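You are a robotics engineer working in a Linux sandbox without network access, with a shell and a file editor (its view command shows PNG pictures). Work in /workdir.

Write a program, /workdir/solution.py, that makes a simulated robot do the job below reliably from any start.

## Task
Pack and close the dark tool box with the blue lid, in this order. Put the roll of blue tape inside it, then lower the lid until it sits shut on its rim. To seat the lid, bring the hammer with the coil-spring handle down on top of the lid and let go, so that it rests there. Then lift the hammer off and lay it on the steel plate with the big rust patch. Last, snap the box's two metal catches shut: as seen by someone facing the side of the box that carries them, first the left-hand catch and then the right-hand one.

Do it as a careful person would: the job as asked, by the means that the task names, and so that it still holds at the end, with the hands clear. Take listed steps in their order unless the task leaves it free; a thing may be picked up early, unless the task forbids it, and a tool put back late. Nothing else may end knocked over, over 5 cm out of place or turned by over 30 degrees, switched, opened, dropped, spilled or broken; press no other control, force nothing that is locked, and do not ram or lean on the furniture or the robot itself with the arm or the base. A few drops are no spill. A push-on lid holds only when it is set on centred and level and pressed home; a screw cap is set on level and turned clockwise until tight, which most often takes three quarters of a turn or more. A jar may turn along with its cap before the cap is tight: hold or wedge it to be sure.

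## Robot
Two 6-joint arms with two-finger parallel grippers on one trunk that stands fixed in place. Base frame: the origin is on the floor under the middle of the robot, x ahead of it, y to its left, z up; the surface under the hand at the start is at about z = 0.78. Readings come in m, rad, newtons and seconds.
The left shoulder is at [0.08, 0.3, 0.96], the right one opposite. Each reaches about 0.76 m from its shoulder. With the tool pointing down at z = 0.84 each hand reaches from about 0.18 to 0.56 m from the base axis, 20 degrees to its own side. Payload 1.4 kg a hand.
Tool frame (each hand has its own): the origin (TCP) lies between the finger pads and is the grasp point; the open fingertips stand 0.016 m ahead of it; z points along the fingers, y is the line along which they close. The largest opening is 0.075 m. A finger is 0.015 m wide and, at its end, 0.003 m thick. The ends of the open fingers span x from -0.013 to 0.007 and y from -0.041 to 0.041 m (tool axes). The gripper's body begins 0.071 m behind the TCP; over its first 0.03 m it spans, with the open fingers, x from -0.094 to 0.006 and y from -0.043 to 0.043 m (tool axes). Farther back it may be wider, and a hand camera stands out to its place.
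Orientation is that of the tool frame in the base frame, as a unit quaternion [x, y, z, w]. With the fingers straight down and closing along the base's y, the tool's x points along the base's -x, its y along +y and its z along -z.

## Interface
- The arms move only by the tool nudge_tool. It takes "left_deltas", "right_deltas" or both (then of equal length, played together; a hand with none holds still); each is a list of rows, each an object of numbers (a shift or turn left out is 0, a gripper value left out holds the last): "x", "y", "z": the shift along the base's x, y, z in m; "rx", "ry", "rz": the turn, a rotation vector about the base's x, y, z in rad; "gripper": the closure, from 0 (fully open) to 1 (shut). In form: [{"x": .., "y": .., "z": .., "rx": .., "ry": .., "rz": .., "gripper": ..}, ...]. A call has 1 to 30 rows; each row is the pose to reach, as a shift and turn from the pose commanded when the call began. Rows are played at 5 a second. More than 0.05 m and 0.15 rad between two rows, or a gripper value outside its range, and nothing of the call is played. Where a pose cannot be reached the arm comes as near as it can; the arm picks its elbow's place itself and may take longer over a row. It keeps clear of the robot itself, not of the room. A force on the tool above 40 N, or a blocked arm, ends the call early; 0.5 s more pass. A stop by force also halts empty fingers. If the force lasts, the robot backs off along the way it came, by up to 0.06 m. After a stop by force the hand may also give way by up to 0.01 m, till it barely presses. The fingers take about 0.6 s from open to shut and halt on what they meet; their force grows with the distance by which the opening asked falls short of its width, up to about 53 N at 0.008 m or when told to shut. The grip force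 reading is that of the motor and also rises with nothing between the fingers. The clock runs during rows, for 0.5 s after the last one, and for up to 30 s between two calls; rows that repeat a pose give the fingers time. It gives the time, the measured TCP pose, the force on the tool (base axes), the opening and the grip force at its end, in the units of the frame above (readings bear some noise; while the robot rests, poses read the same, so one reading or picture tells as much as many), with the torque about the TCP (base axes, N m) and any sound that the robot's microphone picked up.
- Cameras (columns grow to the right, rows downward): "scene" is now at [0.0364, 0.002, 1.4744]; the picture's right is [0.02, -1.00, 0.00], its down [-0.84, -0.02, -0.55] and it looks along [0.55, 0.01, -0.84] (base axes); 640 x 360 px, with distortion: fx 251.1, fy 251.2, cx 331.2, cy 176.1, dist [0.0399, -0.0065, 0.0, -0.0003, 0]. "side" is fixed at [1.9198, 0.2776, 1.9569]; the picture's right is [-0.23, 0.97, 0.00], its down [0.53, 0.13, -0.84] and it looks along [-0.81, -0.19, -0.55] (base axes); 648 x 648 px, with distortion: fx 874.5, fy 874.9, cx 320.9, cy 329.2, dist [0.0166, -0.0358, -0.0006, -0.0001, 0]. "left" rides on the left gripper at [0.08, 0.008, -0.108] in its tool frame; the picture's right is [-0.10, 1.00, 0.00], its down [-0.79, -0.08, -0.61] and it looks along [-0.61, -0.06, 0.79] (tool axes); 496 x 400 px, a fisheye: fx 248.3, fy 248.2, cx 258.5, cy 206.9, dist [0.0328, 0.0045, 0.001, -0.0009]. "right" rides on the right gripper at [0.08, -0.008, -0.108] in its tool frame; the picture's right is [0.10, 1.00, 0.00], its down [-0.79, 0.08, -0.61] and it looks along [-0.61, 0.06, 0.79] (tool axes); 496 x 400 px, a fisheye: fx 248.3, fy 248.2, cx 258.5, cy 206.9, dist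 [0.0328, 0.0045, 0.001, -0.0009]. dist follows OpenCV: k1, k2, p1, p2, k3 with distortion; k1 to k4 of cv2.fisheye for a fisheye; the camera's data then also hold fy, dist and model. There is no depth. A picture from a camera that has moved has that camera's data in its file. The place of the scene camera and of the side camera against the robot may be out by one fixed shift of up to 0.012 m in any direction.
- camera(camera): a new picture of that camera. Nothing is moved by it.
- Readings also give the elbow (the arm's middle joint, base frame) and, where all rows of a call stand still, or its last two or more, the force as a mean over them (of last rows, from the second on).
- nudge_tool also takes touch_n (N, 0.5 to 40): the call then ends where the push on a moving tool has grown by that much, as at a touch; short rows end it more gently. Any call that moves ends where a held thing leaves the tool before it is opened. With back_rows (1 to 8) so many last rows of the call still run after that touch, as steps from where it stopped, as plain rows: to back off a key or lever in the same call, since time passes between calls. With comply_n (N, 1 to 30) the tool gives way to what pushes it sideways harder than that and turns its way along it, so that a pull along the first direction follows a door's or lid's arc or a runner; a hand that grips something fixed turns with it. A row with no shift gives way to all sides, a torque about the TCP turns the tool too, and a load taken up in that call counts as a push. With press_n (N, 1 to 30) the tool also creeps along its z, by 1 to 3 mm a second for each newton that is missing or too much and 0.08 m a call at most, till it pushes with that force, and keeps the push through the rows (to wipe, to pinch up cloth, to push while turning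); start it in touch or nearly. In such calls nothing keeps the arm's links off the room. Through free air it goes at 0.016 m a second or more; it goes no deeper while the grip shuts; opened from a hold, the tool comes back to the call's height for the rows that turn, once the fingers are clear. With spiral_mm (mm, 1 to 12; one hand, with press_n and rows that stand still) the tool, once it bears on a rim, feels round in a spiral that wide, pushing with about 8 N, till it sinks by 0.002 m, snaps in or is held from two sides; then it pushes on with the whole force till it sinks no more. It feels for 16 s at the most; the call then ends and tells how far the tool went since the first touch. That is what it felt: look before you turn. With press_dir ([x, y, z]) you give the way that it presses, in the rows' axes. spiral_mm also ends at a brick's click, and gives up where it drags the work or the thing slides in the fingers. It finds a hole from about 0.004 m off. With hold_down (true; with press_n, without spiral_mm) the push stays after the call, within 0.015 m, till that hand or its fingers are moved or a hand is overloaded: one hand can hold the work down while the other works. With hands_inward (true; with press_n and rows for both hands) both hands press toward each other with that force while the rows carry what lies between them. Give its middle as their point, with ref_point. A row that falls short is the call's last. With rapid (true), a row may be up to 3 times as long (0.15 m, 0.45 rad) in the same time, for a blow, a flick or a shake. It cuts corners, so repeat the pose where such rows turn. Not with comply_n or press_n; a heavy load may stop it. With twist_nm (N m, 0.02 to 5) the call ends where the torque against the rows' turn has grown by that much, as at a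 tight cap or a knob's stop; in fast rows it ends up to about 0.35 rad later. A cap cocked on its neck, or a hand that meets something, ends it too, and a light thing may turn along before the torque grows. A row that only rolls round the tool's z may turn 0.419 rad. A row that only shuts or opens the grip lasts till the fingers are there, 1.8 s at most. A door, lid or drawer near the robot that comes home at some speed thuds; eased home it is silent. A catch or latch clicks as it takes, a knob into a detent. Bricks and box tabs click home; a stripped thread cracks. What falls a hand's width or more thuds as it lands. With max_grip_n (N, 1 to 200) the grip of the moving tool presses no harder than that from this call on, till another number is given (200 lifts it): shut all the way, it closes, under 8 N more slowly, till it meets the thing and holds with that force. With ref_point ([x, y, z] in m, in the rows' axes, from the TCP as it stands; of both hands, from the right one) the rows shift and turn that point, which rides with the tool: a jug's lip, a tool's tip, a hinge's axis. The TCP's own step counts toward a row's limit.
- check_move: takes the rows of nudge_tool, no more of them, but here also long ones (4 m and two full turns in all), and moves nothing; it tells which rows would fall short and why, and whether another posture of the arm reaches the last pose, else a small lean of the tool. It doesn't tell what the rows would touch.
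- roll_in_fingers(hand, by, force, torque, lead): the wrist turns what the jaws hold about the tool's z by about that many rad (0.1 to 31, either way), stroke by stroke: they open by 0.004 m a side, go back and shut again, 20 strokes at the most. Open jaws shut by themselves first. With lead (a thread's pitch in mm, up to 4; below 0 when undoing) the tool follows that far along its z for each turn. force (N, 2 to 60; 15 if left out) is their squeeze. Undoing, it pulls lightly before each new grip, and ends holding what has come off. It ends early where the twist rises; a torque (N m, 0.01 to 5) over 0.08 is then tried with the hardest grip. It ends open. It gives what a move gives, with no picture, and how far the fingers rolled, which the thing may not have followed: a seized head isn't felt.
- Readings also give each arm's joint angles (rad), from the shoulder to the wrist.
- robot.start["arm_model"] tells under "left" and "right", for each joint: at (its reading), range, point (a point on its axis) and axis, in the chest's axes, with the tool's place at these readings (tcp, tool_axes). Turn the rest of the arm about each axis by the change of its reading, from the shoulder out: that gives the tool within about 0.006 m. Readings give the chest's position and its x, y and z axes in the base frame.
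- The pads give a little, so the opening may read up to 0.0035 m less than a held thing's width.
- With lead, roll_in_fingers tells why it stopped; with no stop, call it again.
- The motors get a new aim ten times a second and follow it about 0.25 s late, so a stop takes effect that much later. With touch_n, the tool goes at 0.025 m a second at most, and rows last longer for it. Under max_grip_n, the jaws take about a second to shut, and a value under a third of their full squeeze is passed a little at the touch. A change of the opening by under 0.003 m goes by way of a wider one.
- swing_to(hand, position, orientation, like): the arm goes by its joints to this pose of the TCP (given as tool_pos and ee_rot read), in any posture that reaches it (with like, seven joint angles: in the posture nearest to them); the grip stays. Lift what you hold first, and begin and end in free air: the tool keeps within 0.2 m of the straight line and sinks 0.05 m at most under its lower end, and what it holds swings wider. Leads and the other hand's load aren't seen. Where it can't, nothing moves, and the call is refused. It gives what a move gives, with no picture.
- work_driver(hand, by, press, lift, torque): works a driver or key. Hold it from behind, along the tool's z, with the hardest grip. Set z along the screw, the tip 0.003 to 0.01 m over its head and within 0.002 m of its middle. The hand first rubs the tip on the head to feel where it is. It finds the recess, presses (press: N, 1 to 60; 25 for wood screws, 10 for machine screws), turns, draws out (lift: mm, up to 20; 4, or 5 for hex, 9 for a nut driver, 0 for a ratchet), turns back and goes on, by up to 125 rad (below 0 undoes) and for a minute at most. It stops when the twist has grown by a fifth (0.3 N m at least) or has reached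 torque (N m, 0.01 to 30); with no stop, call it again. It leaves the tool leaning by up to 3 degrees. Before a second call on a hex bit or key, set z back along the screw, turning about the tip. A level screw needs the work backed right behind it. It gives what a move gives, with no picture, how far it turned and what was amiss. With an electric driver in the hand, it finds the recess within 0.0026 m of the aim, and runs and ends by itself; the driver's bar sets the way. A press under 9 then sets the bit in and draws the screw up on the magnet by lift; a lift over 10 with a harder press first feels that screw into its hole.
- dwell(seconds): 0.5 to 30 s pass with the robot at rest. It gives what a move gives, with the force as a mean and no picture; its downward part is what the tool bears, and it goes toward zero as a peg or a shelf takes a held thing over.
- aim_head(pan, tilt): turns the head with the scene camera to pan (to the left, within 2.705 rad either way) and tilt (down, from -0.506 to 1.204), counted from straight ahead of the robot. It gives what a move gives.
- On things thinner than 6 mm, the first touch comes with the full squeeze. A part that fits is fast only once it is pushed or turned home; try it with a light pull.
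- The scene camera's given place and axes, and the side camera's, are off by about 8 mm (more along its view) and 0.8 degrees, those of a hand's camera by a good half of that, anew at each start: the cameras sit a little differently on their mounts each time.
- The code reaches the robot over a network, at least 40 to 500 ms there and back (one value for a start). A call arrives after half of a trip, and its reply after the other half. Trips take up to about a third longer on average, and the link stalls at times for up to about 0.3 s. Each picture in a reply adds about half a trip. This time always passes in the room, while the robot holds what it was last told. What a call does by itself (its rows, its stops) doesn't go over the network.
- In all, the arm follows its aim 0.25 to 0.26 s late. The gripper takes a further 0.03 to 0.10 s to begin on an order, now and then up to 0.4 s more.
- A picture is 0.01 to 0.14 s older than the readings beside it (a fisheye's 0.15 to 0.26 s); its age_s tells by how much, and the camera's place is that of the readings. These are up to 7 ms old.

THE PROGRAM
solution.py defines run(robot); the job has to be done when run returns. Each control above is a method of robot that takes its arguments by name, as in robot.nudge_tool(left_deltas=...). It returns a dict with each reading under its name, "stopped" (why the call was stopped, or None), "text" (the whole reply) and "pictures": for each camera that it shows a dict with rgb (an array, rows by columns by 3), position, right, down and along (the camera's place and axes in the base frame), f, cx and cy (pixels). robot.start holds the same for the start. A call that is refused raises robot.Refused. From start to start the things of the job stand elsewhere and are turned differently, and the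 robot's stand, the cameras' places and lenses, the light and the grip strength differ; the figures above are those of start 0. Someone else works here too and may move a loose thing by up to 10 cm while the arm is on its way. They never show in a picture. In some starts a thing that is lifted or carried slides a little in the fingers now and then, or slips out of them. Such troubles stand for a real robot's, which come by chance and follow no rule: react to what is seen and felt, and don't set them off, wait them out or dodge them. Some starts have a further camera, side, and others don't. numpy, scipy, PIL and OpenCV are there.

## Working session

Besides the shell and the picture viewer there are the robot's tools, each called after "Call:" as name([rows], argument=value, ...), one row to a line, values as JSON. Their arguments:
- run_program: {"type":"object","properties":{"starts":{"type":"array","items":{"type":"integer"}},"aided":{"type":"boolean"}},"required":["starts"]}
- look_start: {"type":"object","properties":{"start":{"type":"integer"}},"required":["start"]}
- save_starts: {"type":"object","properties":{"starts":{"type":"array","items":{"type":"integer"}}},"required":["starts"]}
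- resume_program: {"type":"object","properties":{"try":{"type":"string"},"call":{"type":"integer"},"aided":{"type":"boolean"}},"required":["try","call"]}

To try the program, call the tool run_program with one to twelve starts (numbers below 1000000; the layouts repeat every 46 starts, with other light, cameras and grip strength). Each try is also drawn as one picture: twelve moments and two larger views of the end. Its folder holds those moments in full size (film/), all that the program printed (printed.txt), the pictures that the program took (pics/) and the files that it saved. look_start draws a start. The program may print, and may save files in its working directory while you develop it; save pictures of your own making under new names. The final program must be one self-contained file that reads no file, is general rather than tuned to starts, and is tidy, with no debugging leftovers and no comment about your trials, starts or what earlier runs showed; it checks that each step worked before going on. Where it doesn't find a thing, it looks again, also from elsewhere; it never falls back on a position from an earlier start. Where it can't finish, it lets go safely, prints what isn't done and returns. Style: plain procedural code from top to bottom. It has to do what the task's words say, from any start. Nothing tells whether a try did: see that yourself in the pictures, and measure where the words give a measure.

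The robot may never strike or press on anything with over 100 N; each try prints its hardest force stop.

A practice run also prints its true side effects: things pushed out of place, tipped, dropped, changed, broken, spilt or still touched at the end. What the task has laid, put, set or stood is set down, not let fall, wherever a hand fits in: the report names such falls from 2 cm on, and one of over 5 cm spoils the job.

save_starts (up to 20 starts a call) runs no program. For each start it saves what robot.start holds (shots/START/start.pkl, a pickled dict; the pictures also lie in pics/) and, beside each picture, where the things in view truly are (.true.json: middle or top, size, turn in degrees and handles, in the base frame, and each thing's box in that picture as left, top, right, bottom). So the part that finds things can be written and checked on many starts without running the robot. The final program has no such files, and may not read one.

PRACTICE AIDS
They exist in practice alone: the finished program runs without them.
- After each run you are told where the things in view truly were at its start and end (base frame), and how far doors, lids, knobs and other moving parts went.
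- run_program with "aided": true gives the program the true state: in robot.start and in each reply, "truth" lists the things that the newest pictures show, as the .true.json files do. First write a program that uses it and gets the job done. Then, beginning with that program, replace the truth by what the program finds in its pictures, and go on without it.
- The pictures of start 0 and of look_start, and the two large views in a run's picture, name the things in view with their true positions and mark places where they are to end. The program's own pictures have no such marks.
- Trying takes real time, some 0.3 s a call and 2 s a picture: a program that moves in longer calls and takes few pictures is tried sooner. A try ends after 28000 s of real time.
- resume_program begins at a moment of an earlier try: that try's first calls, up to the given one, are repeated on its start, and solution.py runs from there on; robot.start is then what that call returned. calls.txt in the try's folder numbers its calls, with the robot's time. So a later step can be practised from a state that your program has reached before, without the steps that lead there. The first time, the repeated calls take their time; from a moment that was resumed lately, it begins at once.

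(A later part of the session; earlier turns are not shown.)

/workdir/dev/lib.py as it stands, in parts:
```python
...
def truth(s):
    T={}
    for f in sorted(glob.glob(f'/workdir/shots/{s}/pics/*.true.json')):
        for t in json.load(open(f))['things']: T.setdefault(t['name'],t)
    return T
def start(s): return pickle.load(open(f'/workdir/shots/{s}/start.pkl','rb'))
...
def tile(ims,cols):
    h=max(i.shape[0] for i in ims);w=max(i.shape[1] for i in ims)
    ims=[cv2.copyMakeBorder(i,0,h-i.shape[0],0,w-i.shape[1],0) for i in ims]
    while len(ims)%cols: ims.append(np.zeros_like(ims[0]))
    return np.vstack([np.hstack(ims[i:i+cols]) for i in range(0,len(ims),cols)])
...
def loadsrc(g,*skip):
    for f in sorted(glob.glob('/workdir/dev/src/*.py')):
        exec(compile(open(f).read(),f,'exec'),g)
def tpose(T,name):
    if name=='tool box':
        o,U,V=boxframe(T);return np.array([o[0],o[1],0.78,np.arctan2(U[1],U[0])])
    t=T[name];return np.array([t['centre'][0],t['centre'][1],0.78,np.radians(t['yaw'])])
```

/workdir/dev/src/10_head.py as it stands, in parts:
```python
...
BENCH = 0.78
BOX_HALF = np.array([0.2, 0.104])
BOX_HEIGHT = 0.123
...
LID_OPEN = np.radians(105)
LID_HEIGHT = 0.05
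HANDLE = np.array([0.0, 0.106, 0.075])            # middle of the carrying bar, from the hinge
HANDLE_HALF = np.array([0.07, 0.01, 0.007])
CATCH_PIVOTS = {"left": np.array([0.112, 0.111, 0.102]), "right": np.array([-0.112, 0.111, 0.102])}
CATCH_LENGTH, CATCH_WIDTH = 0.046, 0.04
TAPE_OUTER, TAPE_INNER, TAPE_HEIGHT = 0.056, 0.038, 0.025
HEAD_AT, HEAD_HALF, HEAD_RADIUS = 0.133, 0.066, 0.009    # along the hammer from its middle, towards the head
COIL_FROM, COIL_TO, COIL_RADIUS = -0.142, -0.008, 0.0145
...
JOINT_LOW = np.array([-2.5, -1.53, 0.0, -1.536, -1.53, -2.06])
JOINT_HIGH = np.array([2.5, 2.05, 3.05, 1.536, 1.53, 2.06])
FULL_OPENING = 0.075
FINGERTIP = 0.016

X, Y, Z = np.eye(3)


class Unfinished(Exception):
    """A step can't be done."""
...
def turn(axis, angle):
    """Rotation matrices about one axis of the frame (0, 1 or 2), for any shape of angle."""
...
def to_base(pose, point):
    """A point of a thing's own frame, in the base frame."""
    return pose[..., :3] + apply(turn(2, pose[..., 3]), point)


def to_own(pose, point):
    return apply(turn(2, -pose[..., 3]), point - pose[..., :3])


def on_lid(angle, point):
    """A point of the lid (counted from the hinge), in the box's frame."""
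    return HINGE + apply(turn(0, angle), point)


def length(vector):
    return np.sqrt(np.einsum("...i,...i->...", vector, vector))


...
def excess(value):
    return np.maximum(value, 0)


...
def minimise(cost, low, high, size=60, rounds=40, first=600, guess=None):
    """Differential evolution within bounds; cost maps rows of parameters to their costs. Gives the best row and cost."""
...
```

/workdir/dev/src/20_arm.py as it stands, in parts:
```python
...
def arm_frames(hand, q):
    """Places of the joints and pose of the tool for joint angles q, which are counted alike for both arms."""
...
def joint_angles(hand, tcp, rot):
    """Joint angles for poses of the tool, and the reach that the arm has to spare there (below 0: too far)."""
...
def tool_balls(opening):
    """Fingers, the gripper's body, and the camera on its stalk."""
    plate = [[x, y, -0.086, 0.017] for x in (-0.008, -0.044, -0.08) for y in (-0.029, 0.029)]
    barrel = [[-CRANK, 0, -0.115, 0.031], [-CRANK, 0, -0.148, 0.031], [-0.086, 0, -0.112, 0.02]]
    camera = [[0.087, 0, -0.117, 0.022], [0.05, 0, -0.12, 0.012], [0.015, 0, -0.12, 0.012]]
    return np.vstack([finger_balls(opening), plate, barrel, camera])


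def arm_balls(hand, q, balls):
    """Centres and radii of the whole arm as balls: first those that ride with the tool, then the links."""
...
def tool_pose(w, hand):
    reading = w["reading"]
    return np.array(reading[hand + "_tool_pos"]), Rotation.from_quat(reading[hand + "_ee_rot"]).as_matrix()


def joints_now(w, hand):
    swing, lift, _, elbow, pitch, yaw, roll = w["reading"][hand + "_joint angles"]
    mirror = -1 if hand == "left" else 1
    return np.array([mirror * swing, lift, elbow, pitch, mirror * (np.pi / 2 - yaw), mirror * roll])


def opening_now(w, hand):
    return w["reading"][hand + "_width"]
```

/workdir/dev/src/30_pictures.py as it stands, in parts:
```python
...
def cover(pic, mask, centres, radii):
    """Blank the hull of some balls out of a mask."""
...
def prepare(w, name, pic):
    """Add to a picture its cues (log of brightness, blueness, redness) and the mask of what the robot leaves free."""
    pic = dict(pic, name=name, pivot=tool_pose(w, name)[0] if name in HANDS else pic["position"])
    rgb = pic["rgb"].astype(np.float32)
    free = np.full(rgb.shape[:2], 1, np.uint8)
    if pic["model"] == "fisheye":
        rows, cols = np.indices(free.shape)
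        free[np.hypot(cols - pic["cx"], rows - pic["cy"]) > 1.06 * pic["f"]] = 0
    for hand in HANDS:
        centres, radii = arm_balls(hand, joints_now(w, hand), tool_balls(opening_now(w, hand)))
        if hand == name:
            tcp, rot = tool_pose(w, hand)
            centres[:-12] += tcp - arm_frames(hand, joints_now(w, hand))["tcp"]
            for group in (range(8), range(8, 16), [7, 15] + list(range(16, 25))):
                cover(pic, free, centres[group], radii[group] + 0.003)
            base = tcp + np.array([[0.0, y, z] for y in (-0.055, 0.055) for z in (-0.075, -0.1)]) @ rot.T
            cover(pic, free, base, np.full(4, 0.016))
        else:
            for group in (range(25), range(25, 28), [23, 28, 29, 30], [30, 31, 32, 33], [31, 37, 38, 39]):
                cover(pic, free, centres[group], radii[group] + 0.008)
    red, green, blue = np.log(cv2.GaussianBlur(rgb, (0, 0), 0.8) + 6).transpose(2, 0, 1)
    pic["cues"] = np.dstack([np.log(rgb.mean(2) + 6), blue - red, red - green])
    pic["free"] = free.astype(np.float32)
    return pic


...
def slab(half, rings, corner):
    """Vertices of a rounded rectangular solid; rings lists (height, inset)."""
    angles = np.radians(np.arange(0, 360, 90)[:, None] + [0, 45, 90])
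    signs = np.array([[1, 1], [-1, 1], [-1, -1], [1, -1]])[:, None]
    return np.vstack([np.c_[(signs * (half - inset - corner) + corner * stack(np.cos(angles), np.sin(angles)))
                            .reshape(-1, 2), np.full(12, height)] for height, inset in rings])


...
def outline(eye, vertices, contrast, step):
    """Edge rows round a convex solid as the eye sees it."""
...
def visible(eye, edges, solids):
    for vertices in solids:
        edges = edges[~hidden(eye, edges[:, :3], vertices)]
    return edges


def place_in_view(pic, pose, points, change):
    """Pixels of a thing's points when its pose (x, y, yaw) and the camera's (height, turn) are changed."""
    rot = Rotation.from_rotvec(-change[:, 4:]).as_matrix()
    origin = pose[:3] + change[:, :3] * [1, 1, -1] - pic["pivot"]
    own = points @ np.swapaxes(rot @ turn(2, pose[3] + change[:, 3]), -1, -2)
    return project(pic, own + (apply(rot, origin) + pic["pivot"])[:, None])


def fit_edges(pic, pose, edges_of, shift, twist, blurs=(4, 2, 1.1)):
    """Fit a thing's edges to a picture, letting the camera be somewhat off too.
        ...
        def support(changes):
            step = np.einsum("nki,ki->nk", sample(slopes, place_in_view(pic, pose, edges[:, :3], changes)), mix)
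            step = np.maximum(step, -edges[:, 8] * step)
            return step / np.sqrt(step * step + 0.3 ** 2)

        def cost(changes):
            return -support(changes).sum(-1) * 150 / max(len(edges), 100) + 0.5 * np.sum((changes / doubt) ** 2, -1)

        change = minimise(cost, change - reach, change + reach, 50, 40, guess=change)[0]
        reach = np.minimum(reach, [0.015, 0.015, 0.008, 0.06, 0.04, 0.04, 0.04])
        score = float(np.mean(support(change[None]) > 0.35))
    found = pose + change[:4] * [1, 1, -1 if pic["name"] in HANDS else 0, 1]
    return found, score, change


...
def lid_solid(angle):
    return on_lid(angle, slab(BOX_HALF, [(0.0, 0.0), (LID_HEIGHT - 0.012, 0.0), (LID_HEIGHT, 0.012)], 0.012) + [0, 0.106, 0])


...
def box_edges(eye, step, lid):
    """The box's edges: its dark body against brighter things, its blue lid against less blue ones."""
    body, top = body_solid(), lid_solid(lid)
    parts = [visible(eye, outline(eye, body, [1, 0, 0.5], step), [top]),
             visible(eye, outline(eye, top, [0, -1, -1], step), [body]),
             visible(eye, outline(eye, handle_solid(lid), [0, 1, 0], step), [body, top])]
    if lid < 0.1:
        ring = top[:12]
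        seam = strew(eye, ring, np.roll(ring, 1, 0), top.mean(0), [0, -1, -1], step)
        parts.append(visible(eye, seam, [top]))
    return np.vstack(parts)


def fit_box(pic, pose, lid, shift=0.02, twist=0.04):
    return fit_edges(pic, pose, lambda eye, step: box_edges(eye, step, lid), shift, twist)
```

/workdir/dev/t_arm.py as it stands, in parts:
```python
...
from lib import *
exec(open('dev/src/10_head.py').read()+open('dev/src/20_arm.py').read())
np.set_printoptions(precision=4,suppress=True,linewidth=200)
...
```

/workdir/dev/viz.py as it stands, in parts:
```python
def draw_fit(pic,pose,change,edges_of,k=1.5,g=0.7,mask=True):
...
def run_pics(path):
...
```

View /workdir/dev/m0.png

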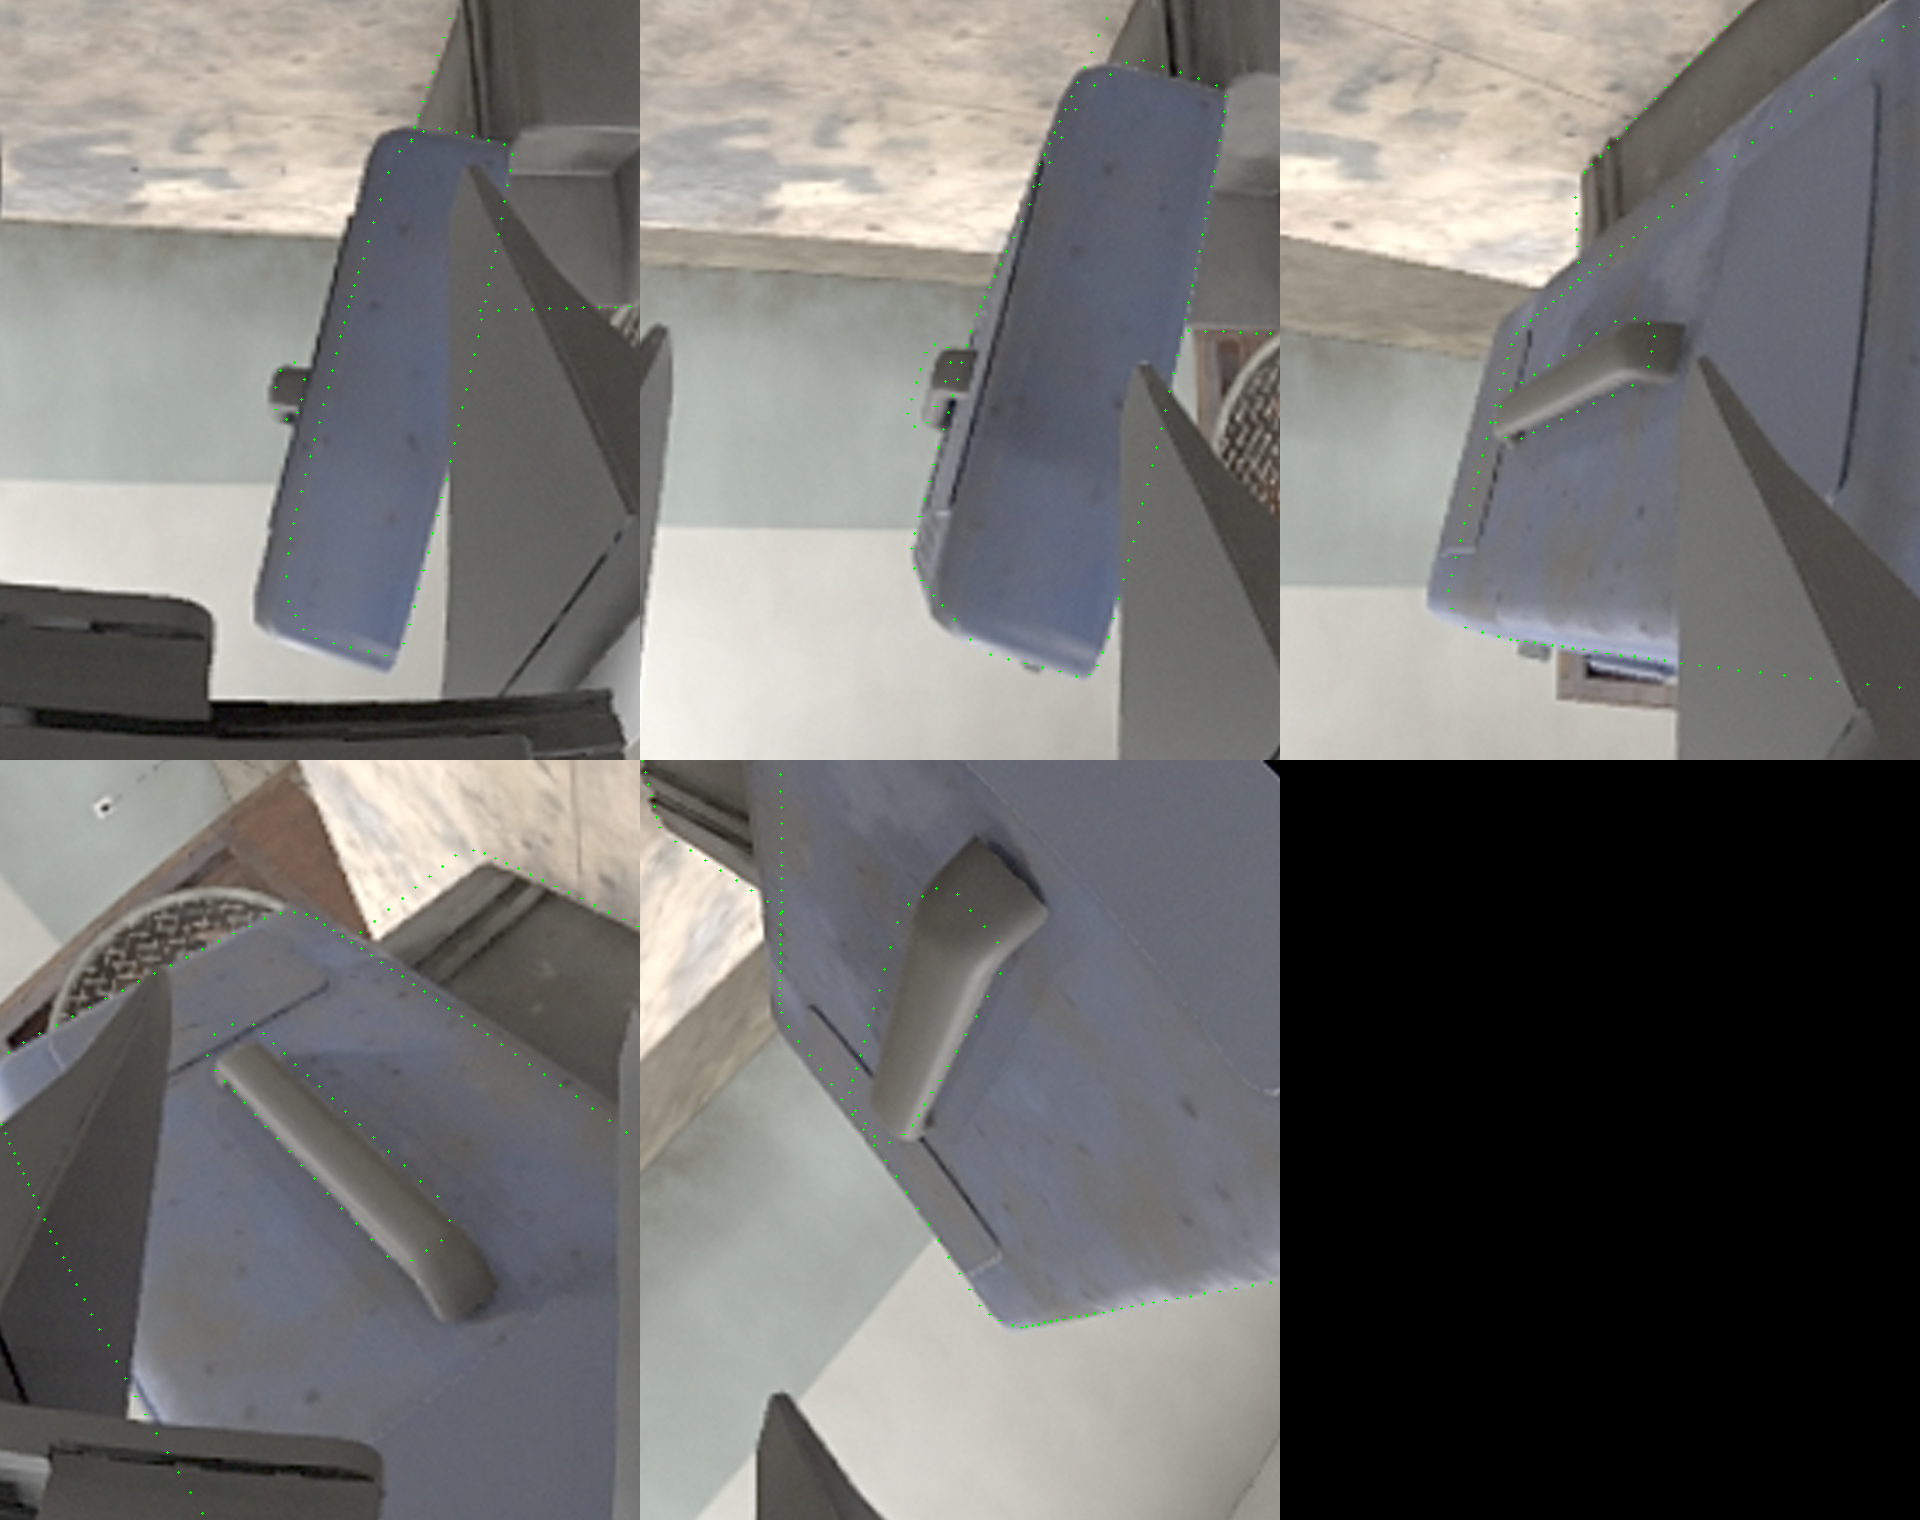

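```bash
cd /workdir; python3 - <<'E'
import re
p='dev/src/30_pictures.py';s=open(p).read()
a=s.index("        if hand == name:");b=s.index("        else:\n            for group in (range(25)")
s=s[:a]+'''        if hand == name:
            tcp, rot = tool_pose(w, hand)
            half = opening_now(w, hand) / 2
            finger = np.array([[x, half + y, z] for x, y, z in FINGER_CORNERS])
            body = np.array([[x, y, z] for x in (0.006, -0.09) for y in (-0.046, 0.046) for z in (-0.064, -0.16)])
            for part in (finger, finger * [1, -1, 1], body):
                cover(pic, free, tcp + part @ rot.T, np.full(len(part), 0.0045))
'''+s[b:]
s=s.replace("slab(BOX_HALF, [(0.0, 0.0), (LID_HEIGHT - 0.012, 0.0), (LID_HEIGHT, 0.012)], 0.012)","slab(BOX_HALF, [(0.0, 0.0), (LID_HEIGHT - LID_BEVEL, 0.0), (LID_HEIGHT, LID_BEVEL)], 0.012)")
s=s.replace("             visible(eye, outline(eye, handle_solid","             visible(eye, outline(eye, top, [0.7, 0, 1], 2 * step), [body]),\n             visible(eye, outline(eye, handle_solid")
s=s.replace("        change = minimise(cost, change - reach, change + reach, 50, 40, guess=change)[0]","        change, fit_edges.cost = minimise(cost, change - reach, change + reach, 50, 40, guess=change)")
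open(p,'w').write(s)
p='dev/src/10_head.py';s=open(p).read()
s=s.replace("LID_HEIGHT = 0.05\n","LID_HEIGHT, LID_BEVEL = 0.054, 0.006\n")
s=s.replace("FINGERTIP = 0.016\n","FINGERTIP = 0.016\nFINGER_CORNERS = [(0.005, 0.001, 0.016), (-0.01, 0.001, 0.016), (0.005, 0.0, -0.07), (0.005, 0.026, -0.066),\n                  (-0.09, 0.0, -0.066), (-0.09, 0.024, -0.066)]\n")
open(p,'w').write(s)
E
cat > dev/t_geo.py <<'E'
import sys,time; sys.path.insert(0,'/workdir/dev')
from lib import *
loadsrc(globals());exec(open('dev/viz.py').read())
np.set_printoptions(precision=4,suppress=True,linewidth=200)
data=[]
b=tpose(truth(19),'tool box')
for i,w,pic,T in run_pics('runs/005_start19'):
    if i in (24,27,30,33,38,43): data.append((pic,b))
for s in (1,2,3,5,9,7):
    d=start(s);data.append((prepare({'reading':d},'side',d['pictures']['side']),tpose(truth(s),'tool box')))
def setp(v):
    global LID_HEIGHT,LID_BEVEL,HANDLE,HANDLE_HALF,BOX_HALF
    LID_HEIGHT,LID_BEVEL=v[:2];HANDLE=np.array([0,v[2],v[3]]);HANDLE_HALF=np.array([0.07,v[4],v[5]]);BOX_HALF=np.array(v[6:8])
def tot(v):
    setp(v);c=0
    for pic,b in data:
        fit_box(pic,b,LID_OPEN,0.008,0.004);c+=fit_edges.cost
    return c
v=np.array([0.054,0.006,0.106,0.072,0.01,0.005,0.2,0.104]);best=tot(v)
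for it in range(2):
  for k in range(len(v)):
    cs=[]
    for d in (-0.002,0.002):
        u=v.copy();u[k]+=d;cs.append((tot(u),u))
    print(k,round(best,1),[round(c[0],1) for c in cs],flush=True)
    c,u=min(cs,key=lambda a:a[0])
    if c<best: best,v=c,u
print(v);setp(v)
ims=[]
for pic,b in data[:6]:
    p,sc,ch=fit_box(pic,b,LID_OPEN,0.008,0.003)
    print(pic['name'],round(sc,2),(p-b)[:3]*1000,np.degrees(ch[3:]))
    im=draw_fit(pic,b,ch,lambda e,s:box_edges(e,s,LID_OPEN),3.,0.6,True)
    c=place_in_view(pic,b,on_lid(LID_OPEN,HANDLE-[0,0,0.02])[None],ch[None])[0,0]*3.
    x0=int(np.clip(c[0]-320,0,im.shape[1]-640));y0=int(np.clip(c[1]-400,0,im.shape[0]-760))
    ims.append(im[y0:y0+760,x0:x0+640])
cv2.imwrite('dev/m0.png',tile(ims,3))
E
python3 dev/t_geo.py
```

```text
0 -960.0 [np.float64(-948.7), np.float64(-953.1)]
1 -960.0 [np.float64(-956.9), np.float64(-957.6)]
2 -960.0 [np.float64(-952.4), np.float64(-964.7)]
3 -964.7 [np.float64(-971.4), np.float64(-958.8)]
4 -971.4 [np.float64(-967.2), np.float64(-965.5)]
5 -971.4 [np.float64(-967.5), np.float64(-963.2)]
6 -971.4 [np.float64(-974.4), np.float64(-953.9)]
7 -974.4 [np.float64(-992.6), np.float64(-929.7)]
0 -992.6 [np.float64(-982.2), np.float64(-979.2)]
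1 -992.6 [np.float64(-984.1), np.float64(-991.5)]
2 -992.6 [np.float64(-987.5), np.float64(-990.7)]
3 -992.6 [np.float64(-994.1), np.float64(-984.5)]
4 -994.1 [np.float64(-990.1), np.float64(-986.0)]
5 -994.1 [np.float64(-989.5), np.float64(-985.8)]
6 -994.1 [np.float64(-990.7), np.float64(-983.4)]
7 -994.1 [np.float64(-984.9), np.float64(-974.7)]
[0.054 0.006 0.108 0.068 0.01  0.005 0.198 0.102]
right 0.78 [-0.0921  0.5558  4.3085] [ 0.0127  2.9474  1.3089 -2.6839]
right 0.72 [-2.346  -1.7673  3.7481] [ 0.0226  3.4753  2.2133 -2.6222]
right 0.8 [-4.2087 -6.6909  2.5055] [ 0.0133  2.7939  3.7302 -2.8353]
right 0.85 [ 3.2289 -1.2133  8.1494] [ 0.0409  2.7358  4.0659 -2.7066]
right 0.55 [-1.1489  1.1134  1.1471] [ 0.0017  3.8066  2.9937 -2.5628]
right 0.77 [-4.3146  0.8411  3.0866] [-0.009   1.8812  1.114  -3.5504]
```

View /workdir/dev/m0.png

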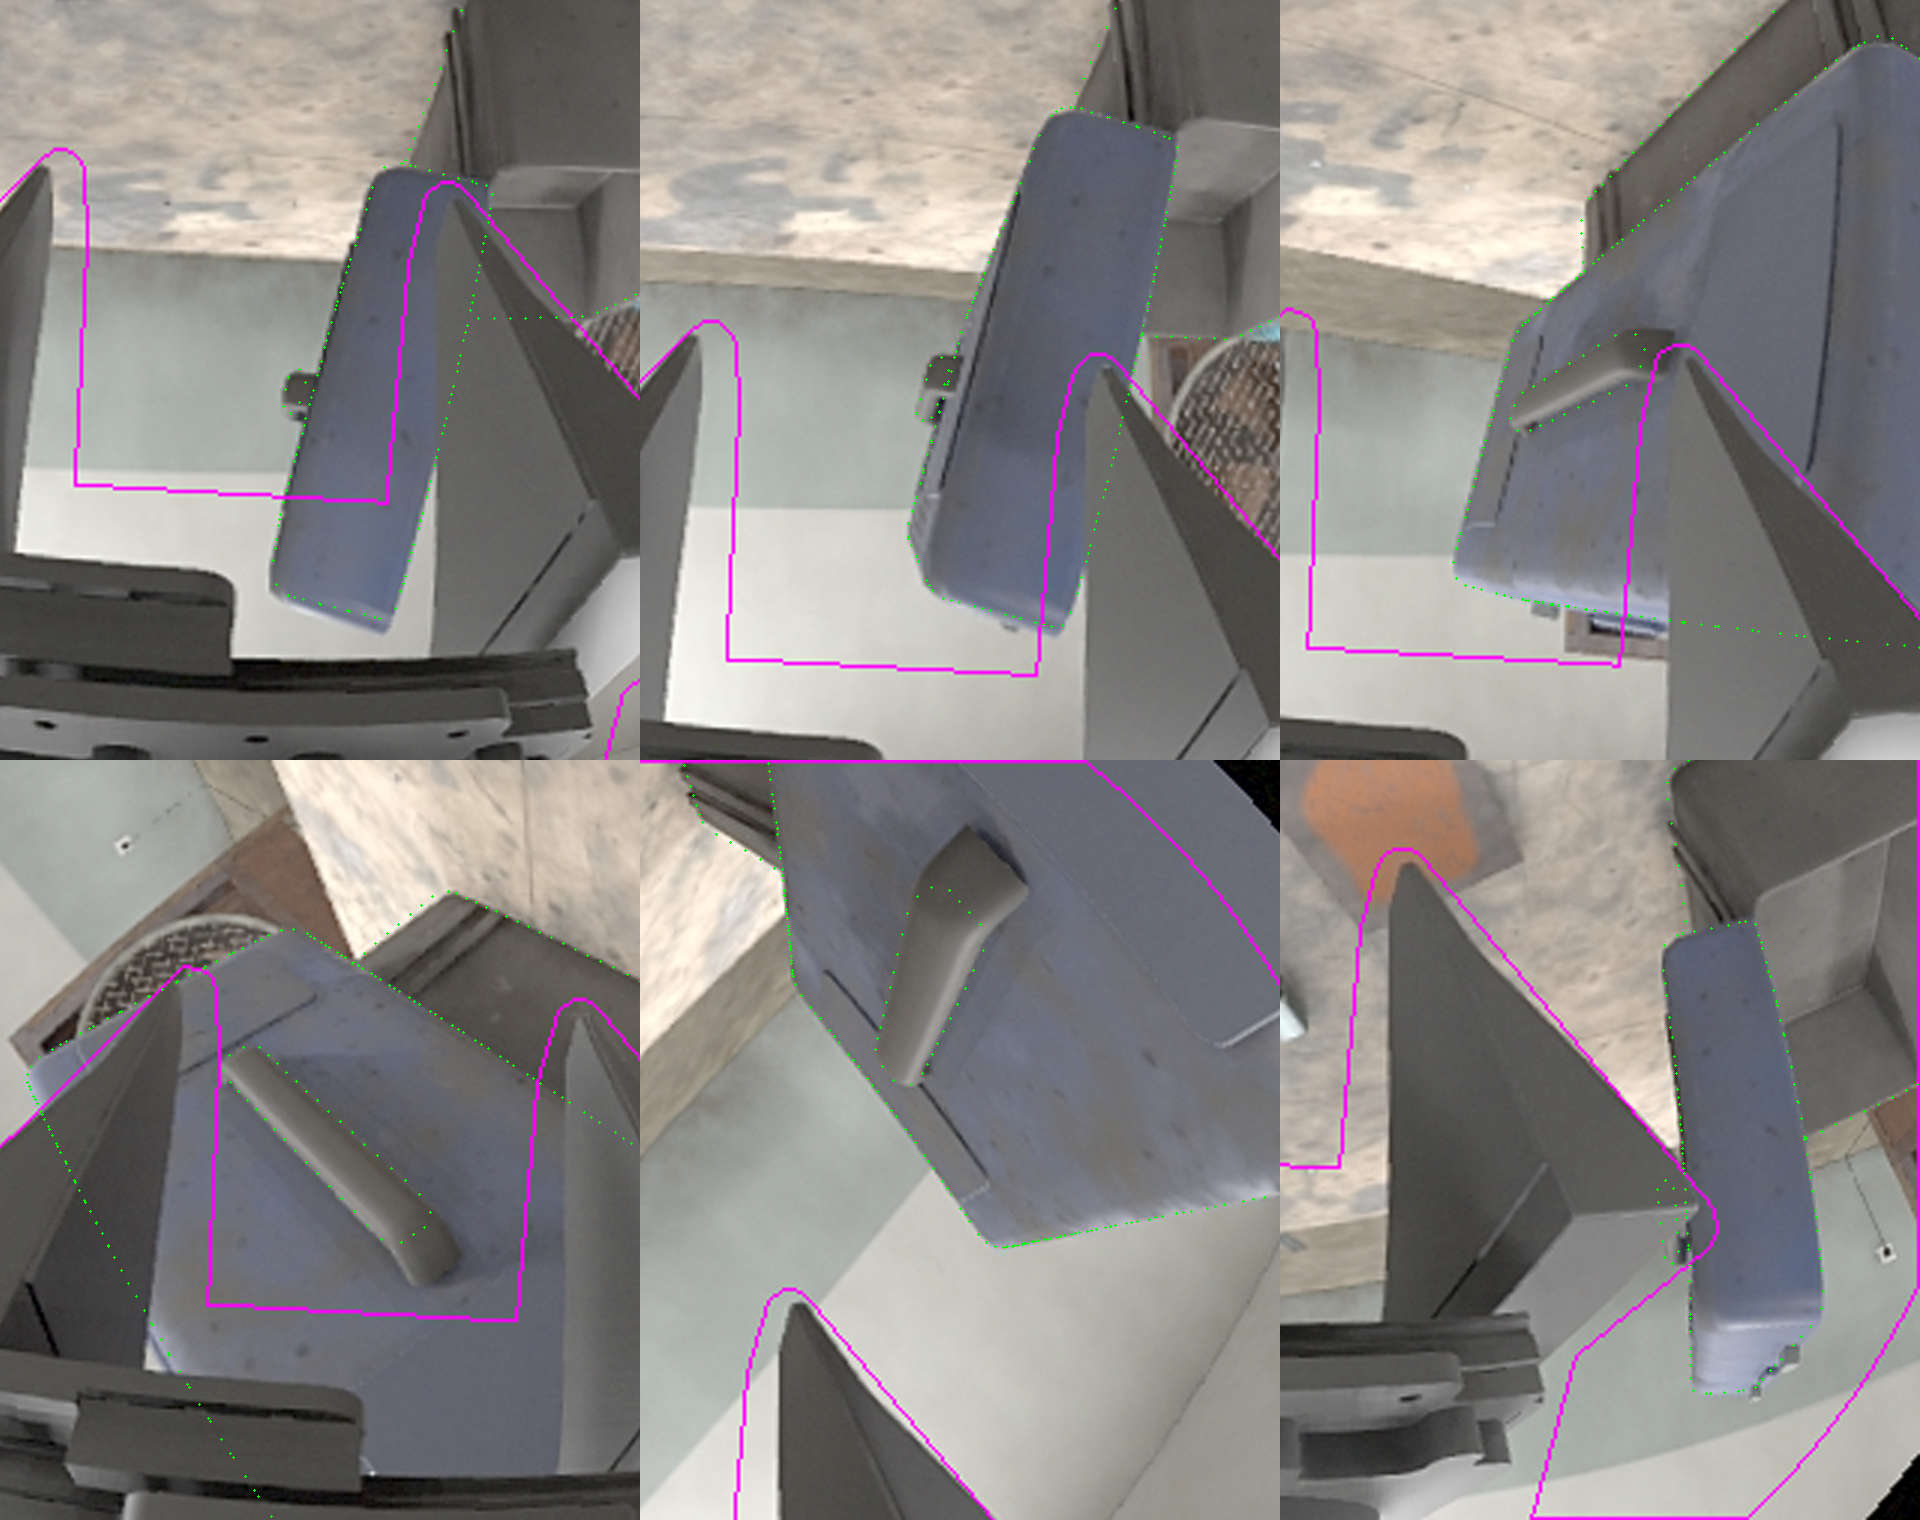

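```bash
cd /workdir; python3 - <<'E'
p='dev/src/10_head.py';s=open(p).read()
s=s.replace("BOX_HALF = np.array([0.2, 0.104])","BOX_HALF = np.array([0.199, 0.102])")
s=s.replace("[0.0, 0.106, 0.075]","[0.0, 0.106, 0.069]").replace("[0.07, 0.01, 0.007]","[0.07, 0.01, 0.0055]")
s=s.replace("X, Y, Z = np.eye(3)\n","X, Y, Z = np.eye(3)\nDOWN = np.diag([-1.0, 1.0, -1.0])                 # the tool with its fingers down and its camera towards -x\n")
open(p,'w').write(s)
E
cat > dev/src/50_motion.py <<'E'

# ---------------------------------------------------------------- keeping clear

def block(pose, middle, half, rot=np.eye(3)):
    """An obstacle given in a thing's own frame, as (centre, axes, half size) in the base frame."""
    return to_base(pose, np.asarray(middle, float)), turn(2, pose[3]) @ rot, np.asarray(half, float)


def box_blocks(w, lid):
    """The box with its lid at an angle (None leaves the lid out), hollow while it is open, and its catches."""
    pose, (long, wide), high = w["box"], BOX_HALF + 0.002, BOX_HEIGHT / 2
    if lid is not None and lid > 1.0:
        blocks = [block(pose, [side * (long - 0.002), 0, high], [0.002, wide, high]) for side in (-1, 1)]
        blocks += [block(pose, [0, side * (wide - 0.002), high], [long, 0.002, high]) for side in (-1, 1)]
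    else:
        blocks = [block(pose, [0, 0, high], [long, wide, high])]
    if lid is not None:
        blocks.append(block(pose, on_lid(lid, [0, 0.106, LID_HEIGHT / 2]), [long, wide, LID_HEIGHT / 2], turn(0, lid)))
        blocks.append(block(pose, on_lid(lid, HANDLE - [0, 0, 0.005]), [0.082, 0.01, 0.011], turn(0, lid)))
    for side in w["open catches"]:
        blocks.append(block(pose, CATCH_PIVOTS[side] + [0, 0.02, -0.002], [CATCH_WIDTH / 2, 0.026, 0.006]))
    return blocks


def hammer_blocks(pose):
    return [block(pose, [0, 0, COIL_RADIUS], [0.142, COIL_RADIUS, COIL_RADIUS]),
            block(pose, [HEAD_AT, 0, HEAD_RADIUS], [HEAD_RADIUS, HEAD_HALF, HEAD_RADIUS])]


def obstacles(w, without=()):
    """All that the arms must keep clear of, but for the bench top."""
    blocks = [block(np.zeros(4), [0.04, 0, 0.85], [0.12, 0.42, 0.042]), block(np.zeros(4), [-0.04, 0, 1.2], [0.03, 0.03, 0.35])]
    if "box" not in without:
        blocks += box_blocks(w, w["lid"])
    if w.get("tape") is not None and "tape" not in without:
        blocks.append(block(w["tape"], [0, 0, TAPE_HEIGHT / 2], [0.05, 0.05, TAPE_HEIGHT / 2]))
    if w.get("hammer") is not None and "hammer" not in without:
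        blocks += hammer_blocks(w["hammer"])
    return blocks


def distance_to(blocks, points):
    """Signed distance from points to the nearest block."""
    flat = np.ascontiguousarray(points.reshape(-1, 3).T, np.float32)
    nearest = np.full(flat.shape[1], 9, np.float32)
    for centre, axes, half in blocks:
        out = np.abs(axes.T.astype(np.float32) @ flat - (centre @ axes).astype(np.float32)[:, None])
        out -= half.astype(np.float32)[:, None]
        beyond = excess(out)
        nearest = np.minimum(nearest, np.sqrt((beyond * beyond).sum(0)) + np.minimum(out.max(0), 0))
    return nearest.reshape(points.shape[:-1])


def room(hand, q, balls, blocks, floor=BENCH):
    """The free distance round each ball of an arm."""
    centres, radii = arm_balls(hand, q, balls)
    return np.minimum(distance_to(blocks, centres), centres[..., 2] - floor) - radii


def joint_strain(q, slack=0.06):
    return np.sum(excess(JOINT_LOW + slack - q) + excess(q - JOINT_HIGH + slack), -1)


def awkwardness(hand, tcp, rot, balls, blocks, spare=0.012):
    """About 0 where the arm takes a pose with reach and room to spare, and over 1 where that is in doubt.

    The nearer a part is to the fingertips, the better its place is known and the less room it needs.
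    """
    q, left = joint_angles(hand, tcp, rot)
    free = room(hand, q, balls, blocks)
    wanted = np.r_[np.clip(0.25 * length(balls[:, :3]) - 0.012, -0.008, 0.02), np.full(12, 0.025)]
    lacking = np.max(wanted - free, -1)
    return (100 * excess(lacking) + 0.1 * np.exp(np.minimum(lacking, 0) / 0.01) + 12 * joint_strain(q)
            + 100 * excess(spare - left) + 0.1 * np.exp(-excess(left - spare) / 0.015))


def plan_path(hand, start, goal, balls, blocks):
    """A smooth way in joint angles that stays clear of the obstacles and above the clutter on the bench."""
    t = (1 - np.cos(np.linspace(0, np.pi, 28)))[:, None] / 2
    ends = room(hand, np.array([start, goal]), balls, blocks, BENCH + 0.025)

    def curve(bends, t):
        first, second = bends[:, None, :6], bends[:, None, 6:]
        return start + t * (goal - start) + 6.75 * t * (1 - t) * ((1 - t) * first + t * second)

    def lack(q):
        tcp = arm_frames(hand, q)["tcp"]
        wanted = np.minimum(ends[0] - 0.003 + 0.2 * length(tcp - tcp[:, :1])[..., None],
                            ends[1] - 0.003 + 0.2 * length(tcp - tcp[:, -1:])[..., None])
        short = np.minimum(wanted, 0.03) - room(hand, q, balls, blocks, BENCH + 0.025)
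        allowed = np.maximum(joint_strain(start, 0.03), joint_strain(goal, 0.03))
        straight = excess(min(start[2], goal[2], 0.5) - q[..., 2])
        return excess(short.max(-1)) + 0.1 * (excess(joint_strain(q, 0.03) - allowed) + straight)

    def cost(bends):
        q = curve(bends, t)
        short = lack(q)
        return length(np.diff(q, axis=1) * [2, 2, 1.5, 1, 1, 0.7]).sum(-1) + 200 * short.max(-1) + 15 * short.sum(-1)

    bends = np.zeros(12)
    for width in (0.45, 1.0):
        if lack(curve(bends[None], t)).max() > (0.002 if width < 1 else 0.008):
            bends = minimise(cost, np.full(12, -width), np.full(12, width), 50, 50, 300, guess=bends)[0]
    if lack(curve(bends[None], t)).max() > 0.02:
        raise Unfinished("no clear way for the %s hand" % hand)
    return curve(bends[None], np.linspace(0, 1, 120)[:, None])[0]


# ---------------------------------------------------------------- moving

def nudge(w, hand, rows, **options):
    w["reading"] = w["robot"].nudge_tool(**{hand + "_deltas": rows}, **options)
    return w["reading"]["stopped"]


def follow(w, hand, tcps, rots, speed=0.2, **options):
    """Play a path of tool poses that begins where the hand is, easing in and out. Gives the reason for a stop, if any."""
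    turns = Rotation.from_matrix(rots[1:] @ np.swapaxes(rots[:-1], 1, 2))
    pace = np.maximum(length(np.diff(tcps, axis=0)) / (speed / 5), turns.magnitude() / min(speed * 0.6, 0.125))
    ticks = np.r_[0, np.cumsum(pace + 1e-9)]
    steps = np.ones(int(ticks[-1]) + 3)
    steps[[0, -1]] = 0.4
    where = np.interp(np.cumsum(steps) / steps.sum() * ticks[-1], ticks, np.arange(len(ticks)))
    index = np.minimum(where.astype(int), len(tcps) - 2)
    part = (where - index)[:, None]
    points = tcps[index] + part * (tcps[index + 1] - tcps[index])
    poses = Rotation.from_rotvec(part * turns[index].as_rotvec()) * Rotation.from_matrix(rots[index])
    origin, facing = tcps[0], Rotation.from_matrix(rots[0])
    for chunk in np.array_split(np.arange(len(points)), (len(points) + 23) // 24):
        deltas = np.c_[points[chunk] - origin, (poses[chunk] * facing.inv()).as_rotvec()]
        stopped = nudge(w, hand, [dict(zip(("x", "y", "z", "rx", "ry", "rz"), row)) for row in deltas.tolist()], **options)
        if stopped:
            return stopped
        origin, facing = points[chunk[-1]], poses[chunk[-1]]
    return None


def slide(w, hand, tcp, rot=None, speed=0.1, **options):
    """Move the tool in a straight line."""
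    here, facing = tool_pose(w, hand)
    return follow(w, hand, np.array([here, tcp]), np.array([facing, facing if rot is None else rot]), speed, **options)


def grip(w, hand, opening, **options):
    """Move the fingers to an opening and give the one that they reach."""
    nudge(w, hand, [{"gripper": float(np.clip(1 - opening / FULL_OPENING, 0, 1))}], **options)
    return opening_now(w, hand)


def travel(w, hand, goal, load=np.zeros((0, 4)), without=(), speed=0.22):
    """Take an arm to joint angles by a clear way. Gives the reason for a stop, if any."""
    balls = np.vstack([tool_balls(opening_now(w, hand)), load])
    goal = np.clip(goal, JOINT_LOW + 0.02, JOINT_HIGH - 0.02)
    f = arm_frames(hand, plan_path(hand, joints_now(w, hand), goal, balls, obstacles(w, without)))
    return follow(w, hand, f["tcp"], f["rot"], speed)


def go(w, hand, tcp, rot, **options):
    return travel(w, hand, joint_angles(hand, tcp, rot)[0], **options)


def park(w, hand):
    """Draw an arm back to its own side, high above the bench and out of the head camera's way."""
    goal = np.array([0.95 if hand == "left" else -0.95, -0.25, 1.9, 1.05, 0.0, 0.0])
    if np.abs(joints_now(w, hand) - goal).max() > 0.1:
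        travel(w, hand, goal)

E
cat > dev/devwrap.py <<'E'

# ---------------------------------------------------------------- DEV
import pickle as _pk
class _Rec:
    def __init__(s,robot): s.r=robot;s.start=robot.start;s.Refused=robot.Refused;s.log=[];s.T={};s.add('start',{},robot.start)
    def add(s,n,k,r):
        for t in r.get('truth',[]): s.T[t['name']]=t
        r=dict(r)
        if r.get('pictures'):
            r['pictures']={c:dict(p,rgb=None,png=cv2.imencode('.png',p['rgb'])[1]) for c,p in r['pictures'].items()}
        r.pop('arm_model',None)
        s.log.append((n,k,r))
    def __getattr__(s,n):
        def f(**k):
            r=getattr(s.r,n)(**k);s.add(n,k,r)
            extra={x:r[x] for x in r if x not in s.start and x not in ('taken','truth') and 'joints allow' not in x and 'mean force' not in x}
            if r.get('stopped') or extra: print('   #%d'%(len(s.log)-1),n,r.get('stopped'),extra)
            return r
        return f
    def save(s): _pk.dump(s.log,open('log.pkl','wb'))
_run=run
def run(robot):
    np.set_printoptions(precision=3,suppress=True,linewidth=160)
    rec=_Rec(robot)
    try: _run(rec)
    finally: rec.save()
E
cat > dev/exp_common.py <<'E'
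def tbox(T):
    d=np.array(T['left tool box catch']['pivot'])-np.array(T['right tool box catch']['pivot'])
    return np.array([*T['tool box']['centre'][:2],BENCH,np.arctan2(d[1],d[0])])
def show(w,hand,tag,target=None):
    r=w['reading'];p=np.array(r[hand+'_tool_pos'])
    print(tag,'t',r['time'],'own',to_own(w['box'],p),'err',None if target is None else (p-target)*1000,'F',r[hand+'_contact_force'],'w',r[hand+'_width'],r[hand+'_finger_force'])
def tell(w,cam='side'):
    w['robot'].camera(camera=cam);T=w['robot'].T
    print('   truth',[T[k]['now'] for k in ('tool box lid','left tool box catch','right tool box catch')],T['tool box']['centre'],T['tool box']['yaw'])
E
cat > dev/exp1.py <<'E'
def run(robot):
    w={'robot':robot,'reading':robot.start,'box':tbox(robot.T),'lid':LID_OPEN,'open catches':['left','right']}
    park(w,'left');park(w,'right');tell(w,'scene')
    # stiffness against the bench
    grip(w,'left',0.0)
    p=np.array([0.4,0.33,0.83]);go(w,'left',p,DOWN);show(w,'left','hover',p)
    s=slide(w,'left',p-[0,0,0.05],touch_n=5);show(w,'left','touch');print(w['reading']['text'][:300])
    for i in range(5):
        nudge(w,'left',[{'z':-0.004}]);show(w,'left','press')
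    nudge(w,'left',[{'z':0.03},{'z':0.06}]);show(w,'left','up')
    park(w,'left')
    # push the lid
    grip(w,'right',0.0)
    b=w['box'];B=turn(2,b[3])
    def pose(a,n=0.0):
        return to_base(b,on_lid(a,np.array([-0.15,0.15,LID_HEIGHT+0.012+n]))),B@turn(0,0.75*a)@turn(1,-0.6)@DOWN
    go(w,'right',*pose(LID_OPEN,0.04));tell(w)
    slide(w,'right',*pose(LID_OPEN))
    last=LID_OPEN
    for a in np.radians([95,85,75,65,55,40]):
        ps=[pose(x) for x in np.linspace(last,a,5)];last=a
        follow(w,'right',np.array([x[0] for x in ps]),np.array([x[1] for x in ps]),0.05);show(w,'right','lid %d'%np.degrees(a),ps[-1][0])
        w['reading']=robot.dwell(seconds=1);tell(w)
E
cat > dev/build.sh <<'E'
#!/bin/bash
# build.sh [extra files...]
cd /workdir; cat dev/src/*.py "$@" > solution.py; python3 -m py_compile solution.py
E
chmod +x dev/build.sh; dev/build.sh dev/exp_common.py dev/exp1.py dev/devwrap.py
```

```text
(no output)
```

Call:
run_program(starts=[8], aided=true)

```text
start 8: the program ran to its end; ended at 59 s after 35 calls; force stops 0; side effects: none; picture: runs/006_start8/film.png
truly, at the start (base frame, m): masking tape middle [0.401, 0.227, 0.792], turned -155.0 degrees; tool box middle [0.574, -0.02, 0.841], turned 180.0 degrees; tool box lid middle [0.574, -0.195, 0.998], turned to 105.0 degrees (shut 0.0, open 105.0); chipping hammer middle [0.617, 0.25, 0.794], turned -98.0 degrees; rusty base plate middle [0.494, -0.305, 0.784], turned 168.0 degrees; left tool box catch middle [0.686, 0.11, 0.879], turned to 90.0 degrees (shut 0.0, open 90.0); right tool box catch middle [0.462, 0.11, 0.879], turned to 90.0 degrees (shut 0.0, open 90.0); fine grinding disc middle [0.498, 0.52, 0.789], turned 120.0 degrees; tube offcut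 middle [0.51, -0.52, 0.792], turned 110.0 degrees; tube offcut middle [0.595, -0.5, 0.792], turned -170.0 degrees; small bolt middle [0.414, 0.6, 0.784], turned 90.0 degrees; small bolt middle [0.374, 0.6, 0.784], turned 90.0 degrees; tube offcut middle [0.55, -0.585, 0.792], turned 150.0 degrees; wire brush middle [0.65, 0.55, 0.8], turned 90.0 degrees; fibre sanding disc middle [0.518, 0.681, 0.782], turned 120.0 degrees; coarse grinding disc middle [0.807, 0.283, 0.797], turned -171.0 degrees
truly, at the end (base frame, m): masking tape middle [0.401, 0.227, 0.792], turned -155.0 degrees; tool box middle [0.574, -0.02, 0.841], turned 180.0 degrees; tool box lid middle [0.574, -0.018, 0.947], turned to -0.0 degrees (shut 0.0, open 105.0); chipping hammer middle [0.617, 0.25, 0.794], turned -98.0 degrees; rusty base plate middle [0.494, -0.305, 0.784], turned 168.0 degrees; left tool box catch middle [0.686, 0.11, 0.879], turned to 90.0 degrees (shut 0.0, open 90.0); right tool box catch middle [0.462, 0.11, 0.879], turned to 90.0 degrees (shut 0.0, open 90.0); small bolt middle [0.374, 0.6, 0.784], turned 90.0 degrees; socket switch middle [0.274, 0.745, 0.834], turned to 10.0 degrees (shut -10.0, open 10.0); small bolt middle [0.414, 0.6, 0.784], turned 90.0 degrees; fine grinding disc middle [0.498, 0.52, 0.789], turned 120.0 degrees; grinder plug middle [0.275, 0.83, 0.842], turned 90.0 degrees; fibre sanding disc middle [0.509, 0.691, 0.784], turned 160.0 degrees; fibre sanding disc middle [0.518, 0.681, 0.782], turned 120.0 degrees
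truly, parts that move: tool box lid turns from 0 (shut) to 105 (open) degrees: 105 at the start, -0 to 105 on the way, -0 at the end; left tool box catch turns from 0 (shut) to 90 (open) degrees: 90 at the start, 90 to 90 on the way, 90 at the end; right tool box catch turns from 0 (shut) to 90 (open) degrees: 90 at the start, 90 to 90 on the way, 90 at the end; socket switch turns from -10 (shut) to 10 (open) degrees: 10 at the start, 10 to 10 on the way, 10 at the end; vice jaw slides from 0 (shut) to 80 (open) mm: -0 at the start, -0 to -0 on the way, -0 at the end; vice screw bar turns from 0 (shut) to 200 (open) degrees: -0 at the start, -0 to -0 on the way, -0 at the end
   truth [105.0, 90.0, 90.0] [0.574, -0.02, 0.841] 180.0
hover t 11.2 own [-0.176  0.349  0.049] err [-2.4 -0.8 -0.6] F [-7.0, -0.6, 0.2] w 0.0002 39.4
   #6 nudge_tool stopped in row 5 (left hand): the force on the tool changed by as much as was asked; the commanded pose now lies on the row's line, as far along as the tool got {'stopped in row 5 (left hand)': "the force on the tool changed by as much as was asked; the commanded pose now lies on the row's line, as far along as the tool got"}
touch t 14.0 own [-0.172  0.35   0.016] err None F [-0.5, 0.3, 0.2] w 0.0002 38.9
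time: 14.0
left_tool_pos: [0.4024, 0.3302, 0.796]
left_ee_rot: [-0.006, 1.0, 0.0, 0.003]
left_contact_force: [-0.5, 0.3, 0.2]
left_wrist_torque: [-0.01, 0.07, -0.01]
left_width: 0.0002
left_finger_force: 38.9
left_joint angles: [-0.08, 0.627, 0.0, 1.761, 0.747, 1.571, -0.068]
left_elbow: [0.2327, 0.
press t 15.0 own [-0.17   0.35   0.015] err None F [-1.2, 0.6, 3.0] w 0.0002 39.6
press t 16.1 own [-0.17   0.35   0.015] err None F [-0.4, 0.6, 3.8] w 0.0002 39.4
press t 17.1 own [-0.17   0.35   0.015] err None F [-0.4, 0.6, 6.3] w 0.0002 39.7
press t 18.1 own [-0.17   0.35   0.014] err None F [2.0, 0.1, 10.3] w 0.0002 39.4
press t 19.1 own [-0.17   0.351  0.014] err None F [-0.4, 0.1, 10.1] w 0.0002 39.2
up t 20.3 own [-0.175  0.35   0.05 ] err None F [-1.0, -0.8, -2.1] w 0.0002 39.4
   truth [105.0, 90.0, 90.0] [0.574, -0.02, 0.841] 180.0
lid 95 t 33.3 own [-0.148 -0.188  0.262] err [ 1.9   -3.478 -5.377] F [-1.4, -2.3, -2.9] w 0.0 38.1
   truth [95.8, 90.0, 90.0] [0.574, -0.02, 0.841] 180.0
lid 85 t 37.9 own [-0.147 -0.16   0.275] err [ 2.6   -1.425 -4.281] F [-0.6, -1.9, -2.7] w 0.0 37.6
   truth [84.2, 90.0, 90.0] [0.574, -0.02, 0.841] 180.0
lid 75 t 42.4 own [-0.149 -0.13   0.281] err [ 1.1    0.828 -5.171] F [-1.6, -0.3, -2.0] w 0.0 36.9
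   truth [72.3, 90.0, 90.0] [0.574, -0.02, 0.841] 180.0
   #27 nudge_tool None {'heard': 'thud'}
lid 65 t 47.0 own [-0.152 -0.1    0.285] err [-2.4    2.224 -3.039] F [-3.3, -0.9, -1.0] w 0.0 37.5
   truth [-0.0, 90.0, 90.0] [0.574, -0.02, 0.841] 180.0
lid 55 t 51.5 own [-0.152 -0.072  0.282] err [-2.5    1.628 -2.629] F [-2.9, -0.5, -2.1] w 0.0 37.3
   truth [-0.0, 90.0, 90.0] [0.574, -0.02, 0.841] 180.0
lid 40 t 56.4 own [-0.151 -0.033  0.269] err [-0.6    1.017 -1.977] F [-3.3, -2.5, -3.0] w 0.0 38.0
   truth [-0.0, 90.0, 90.0] [0.574, -0.02, 0.841] 180.0
```

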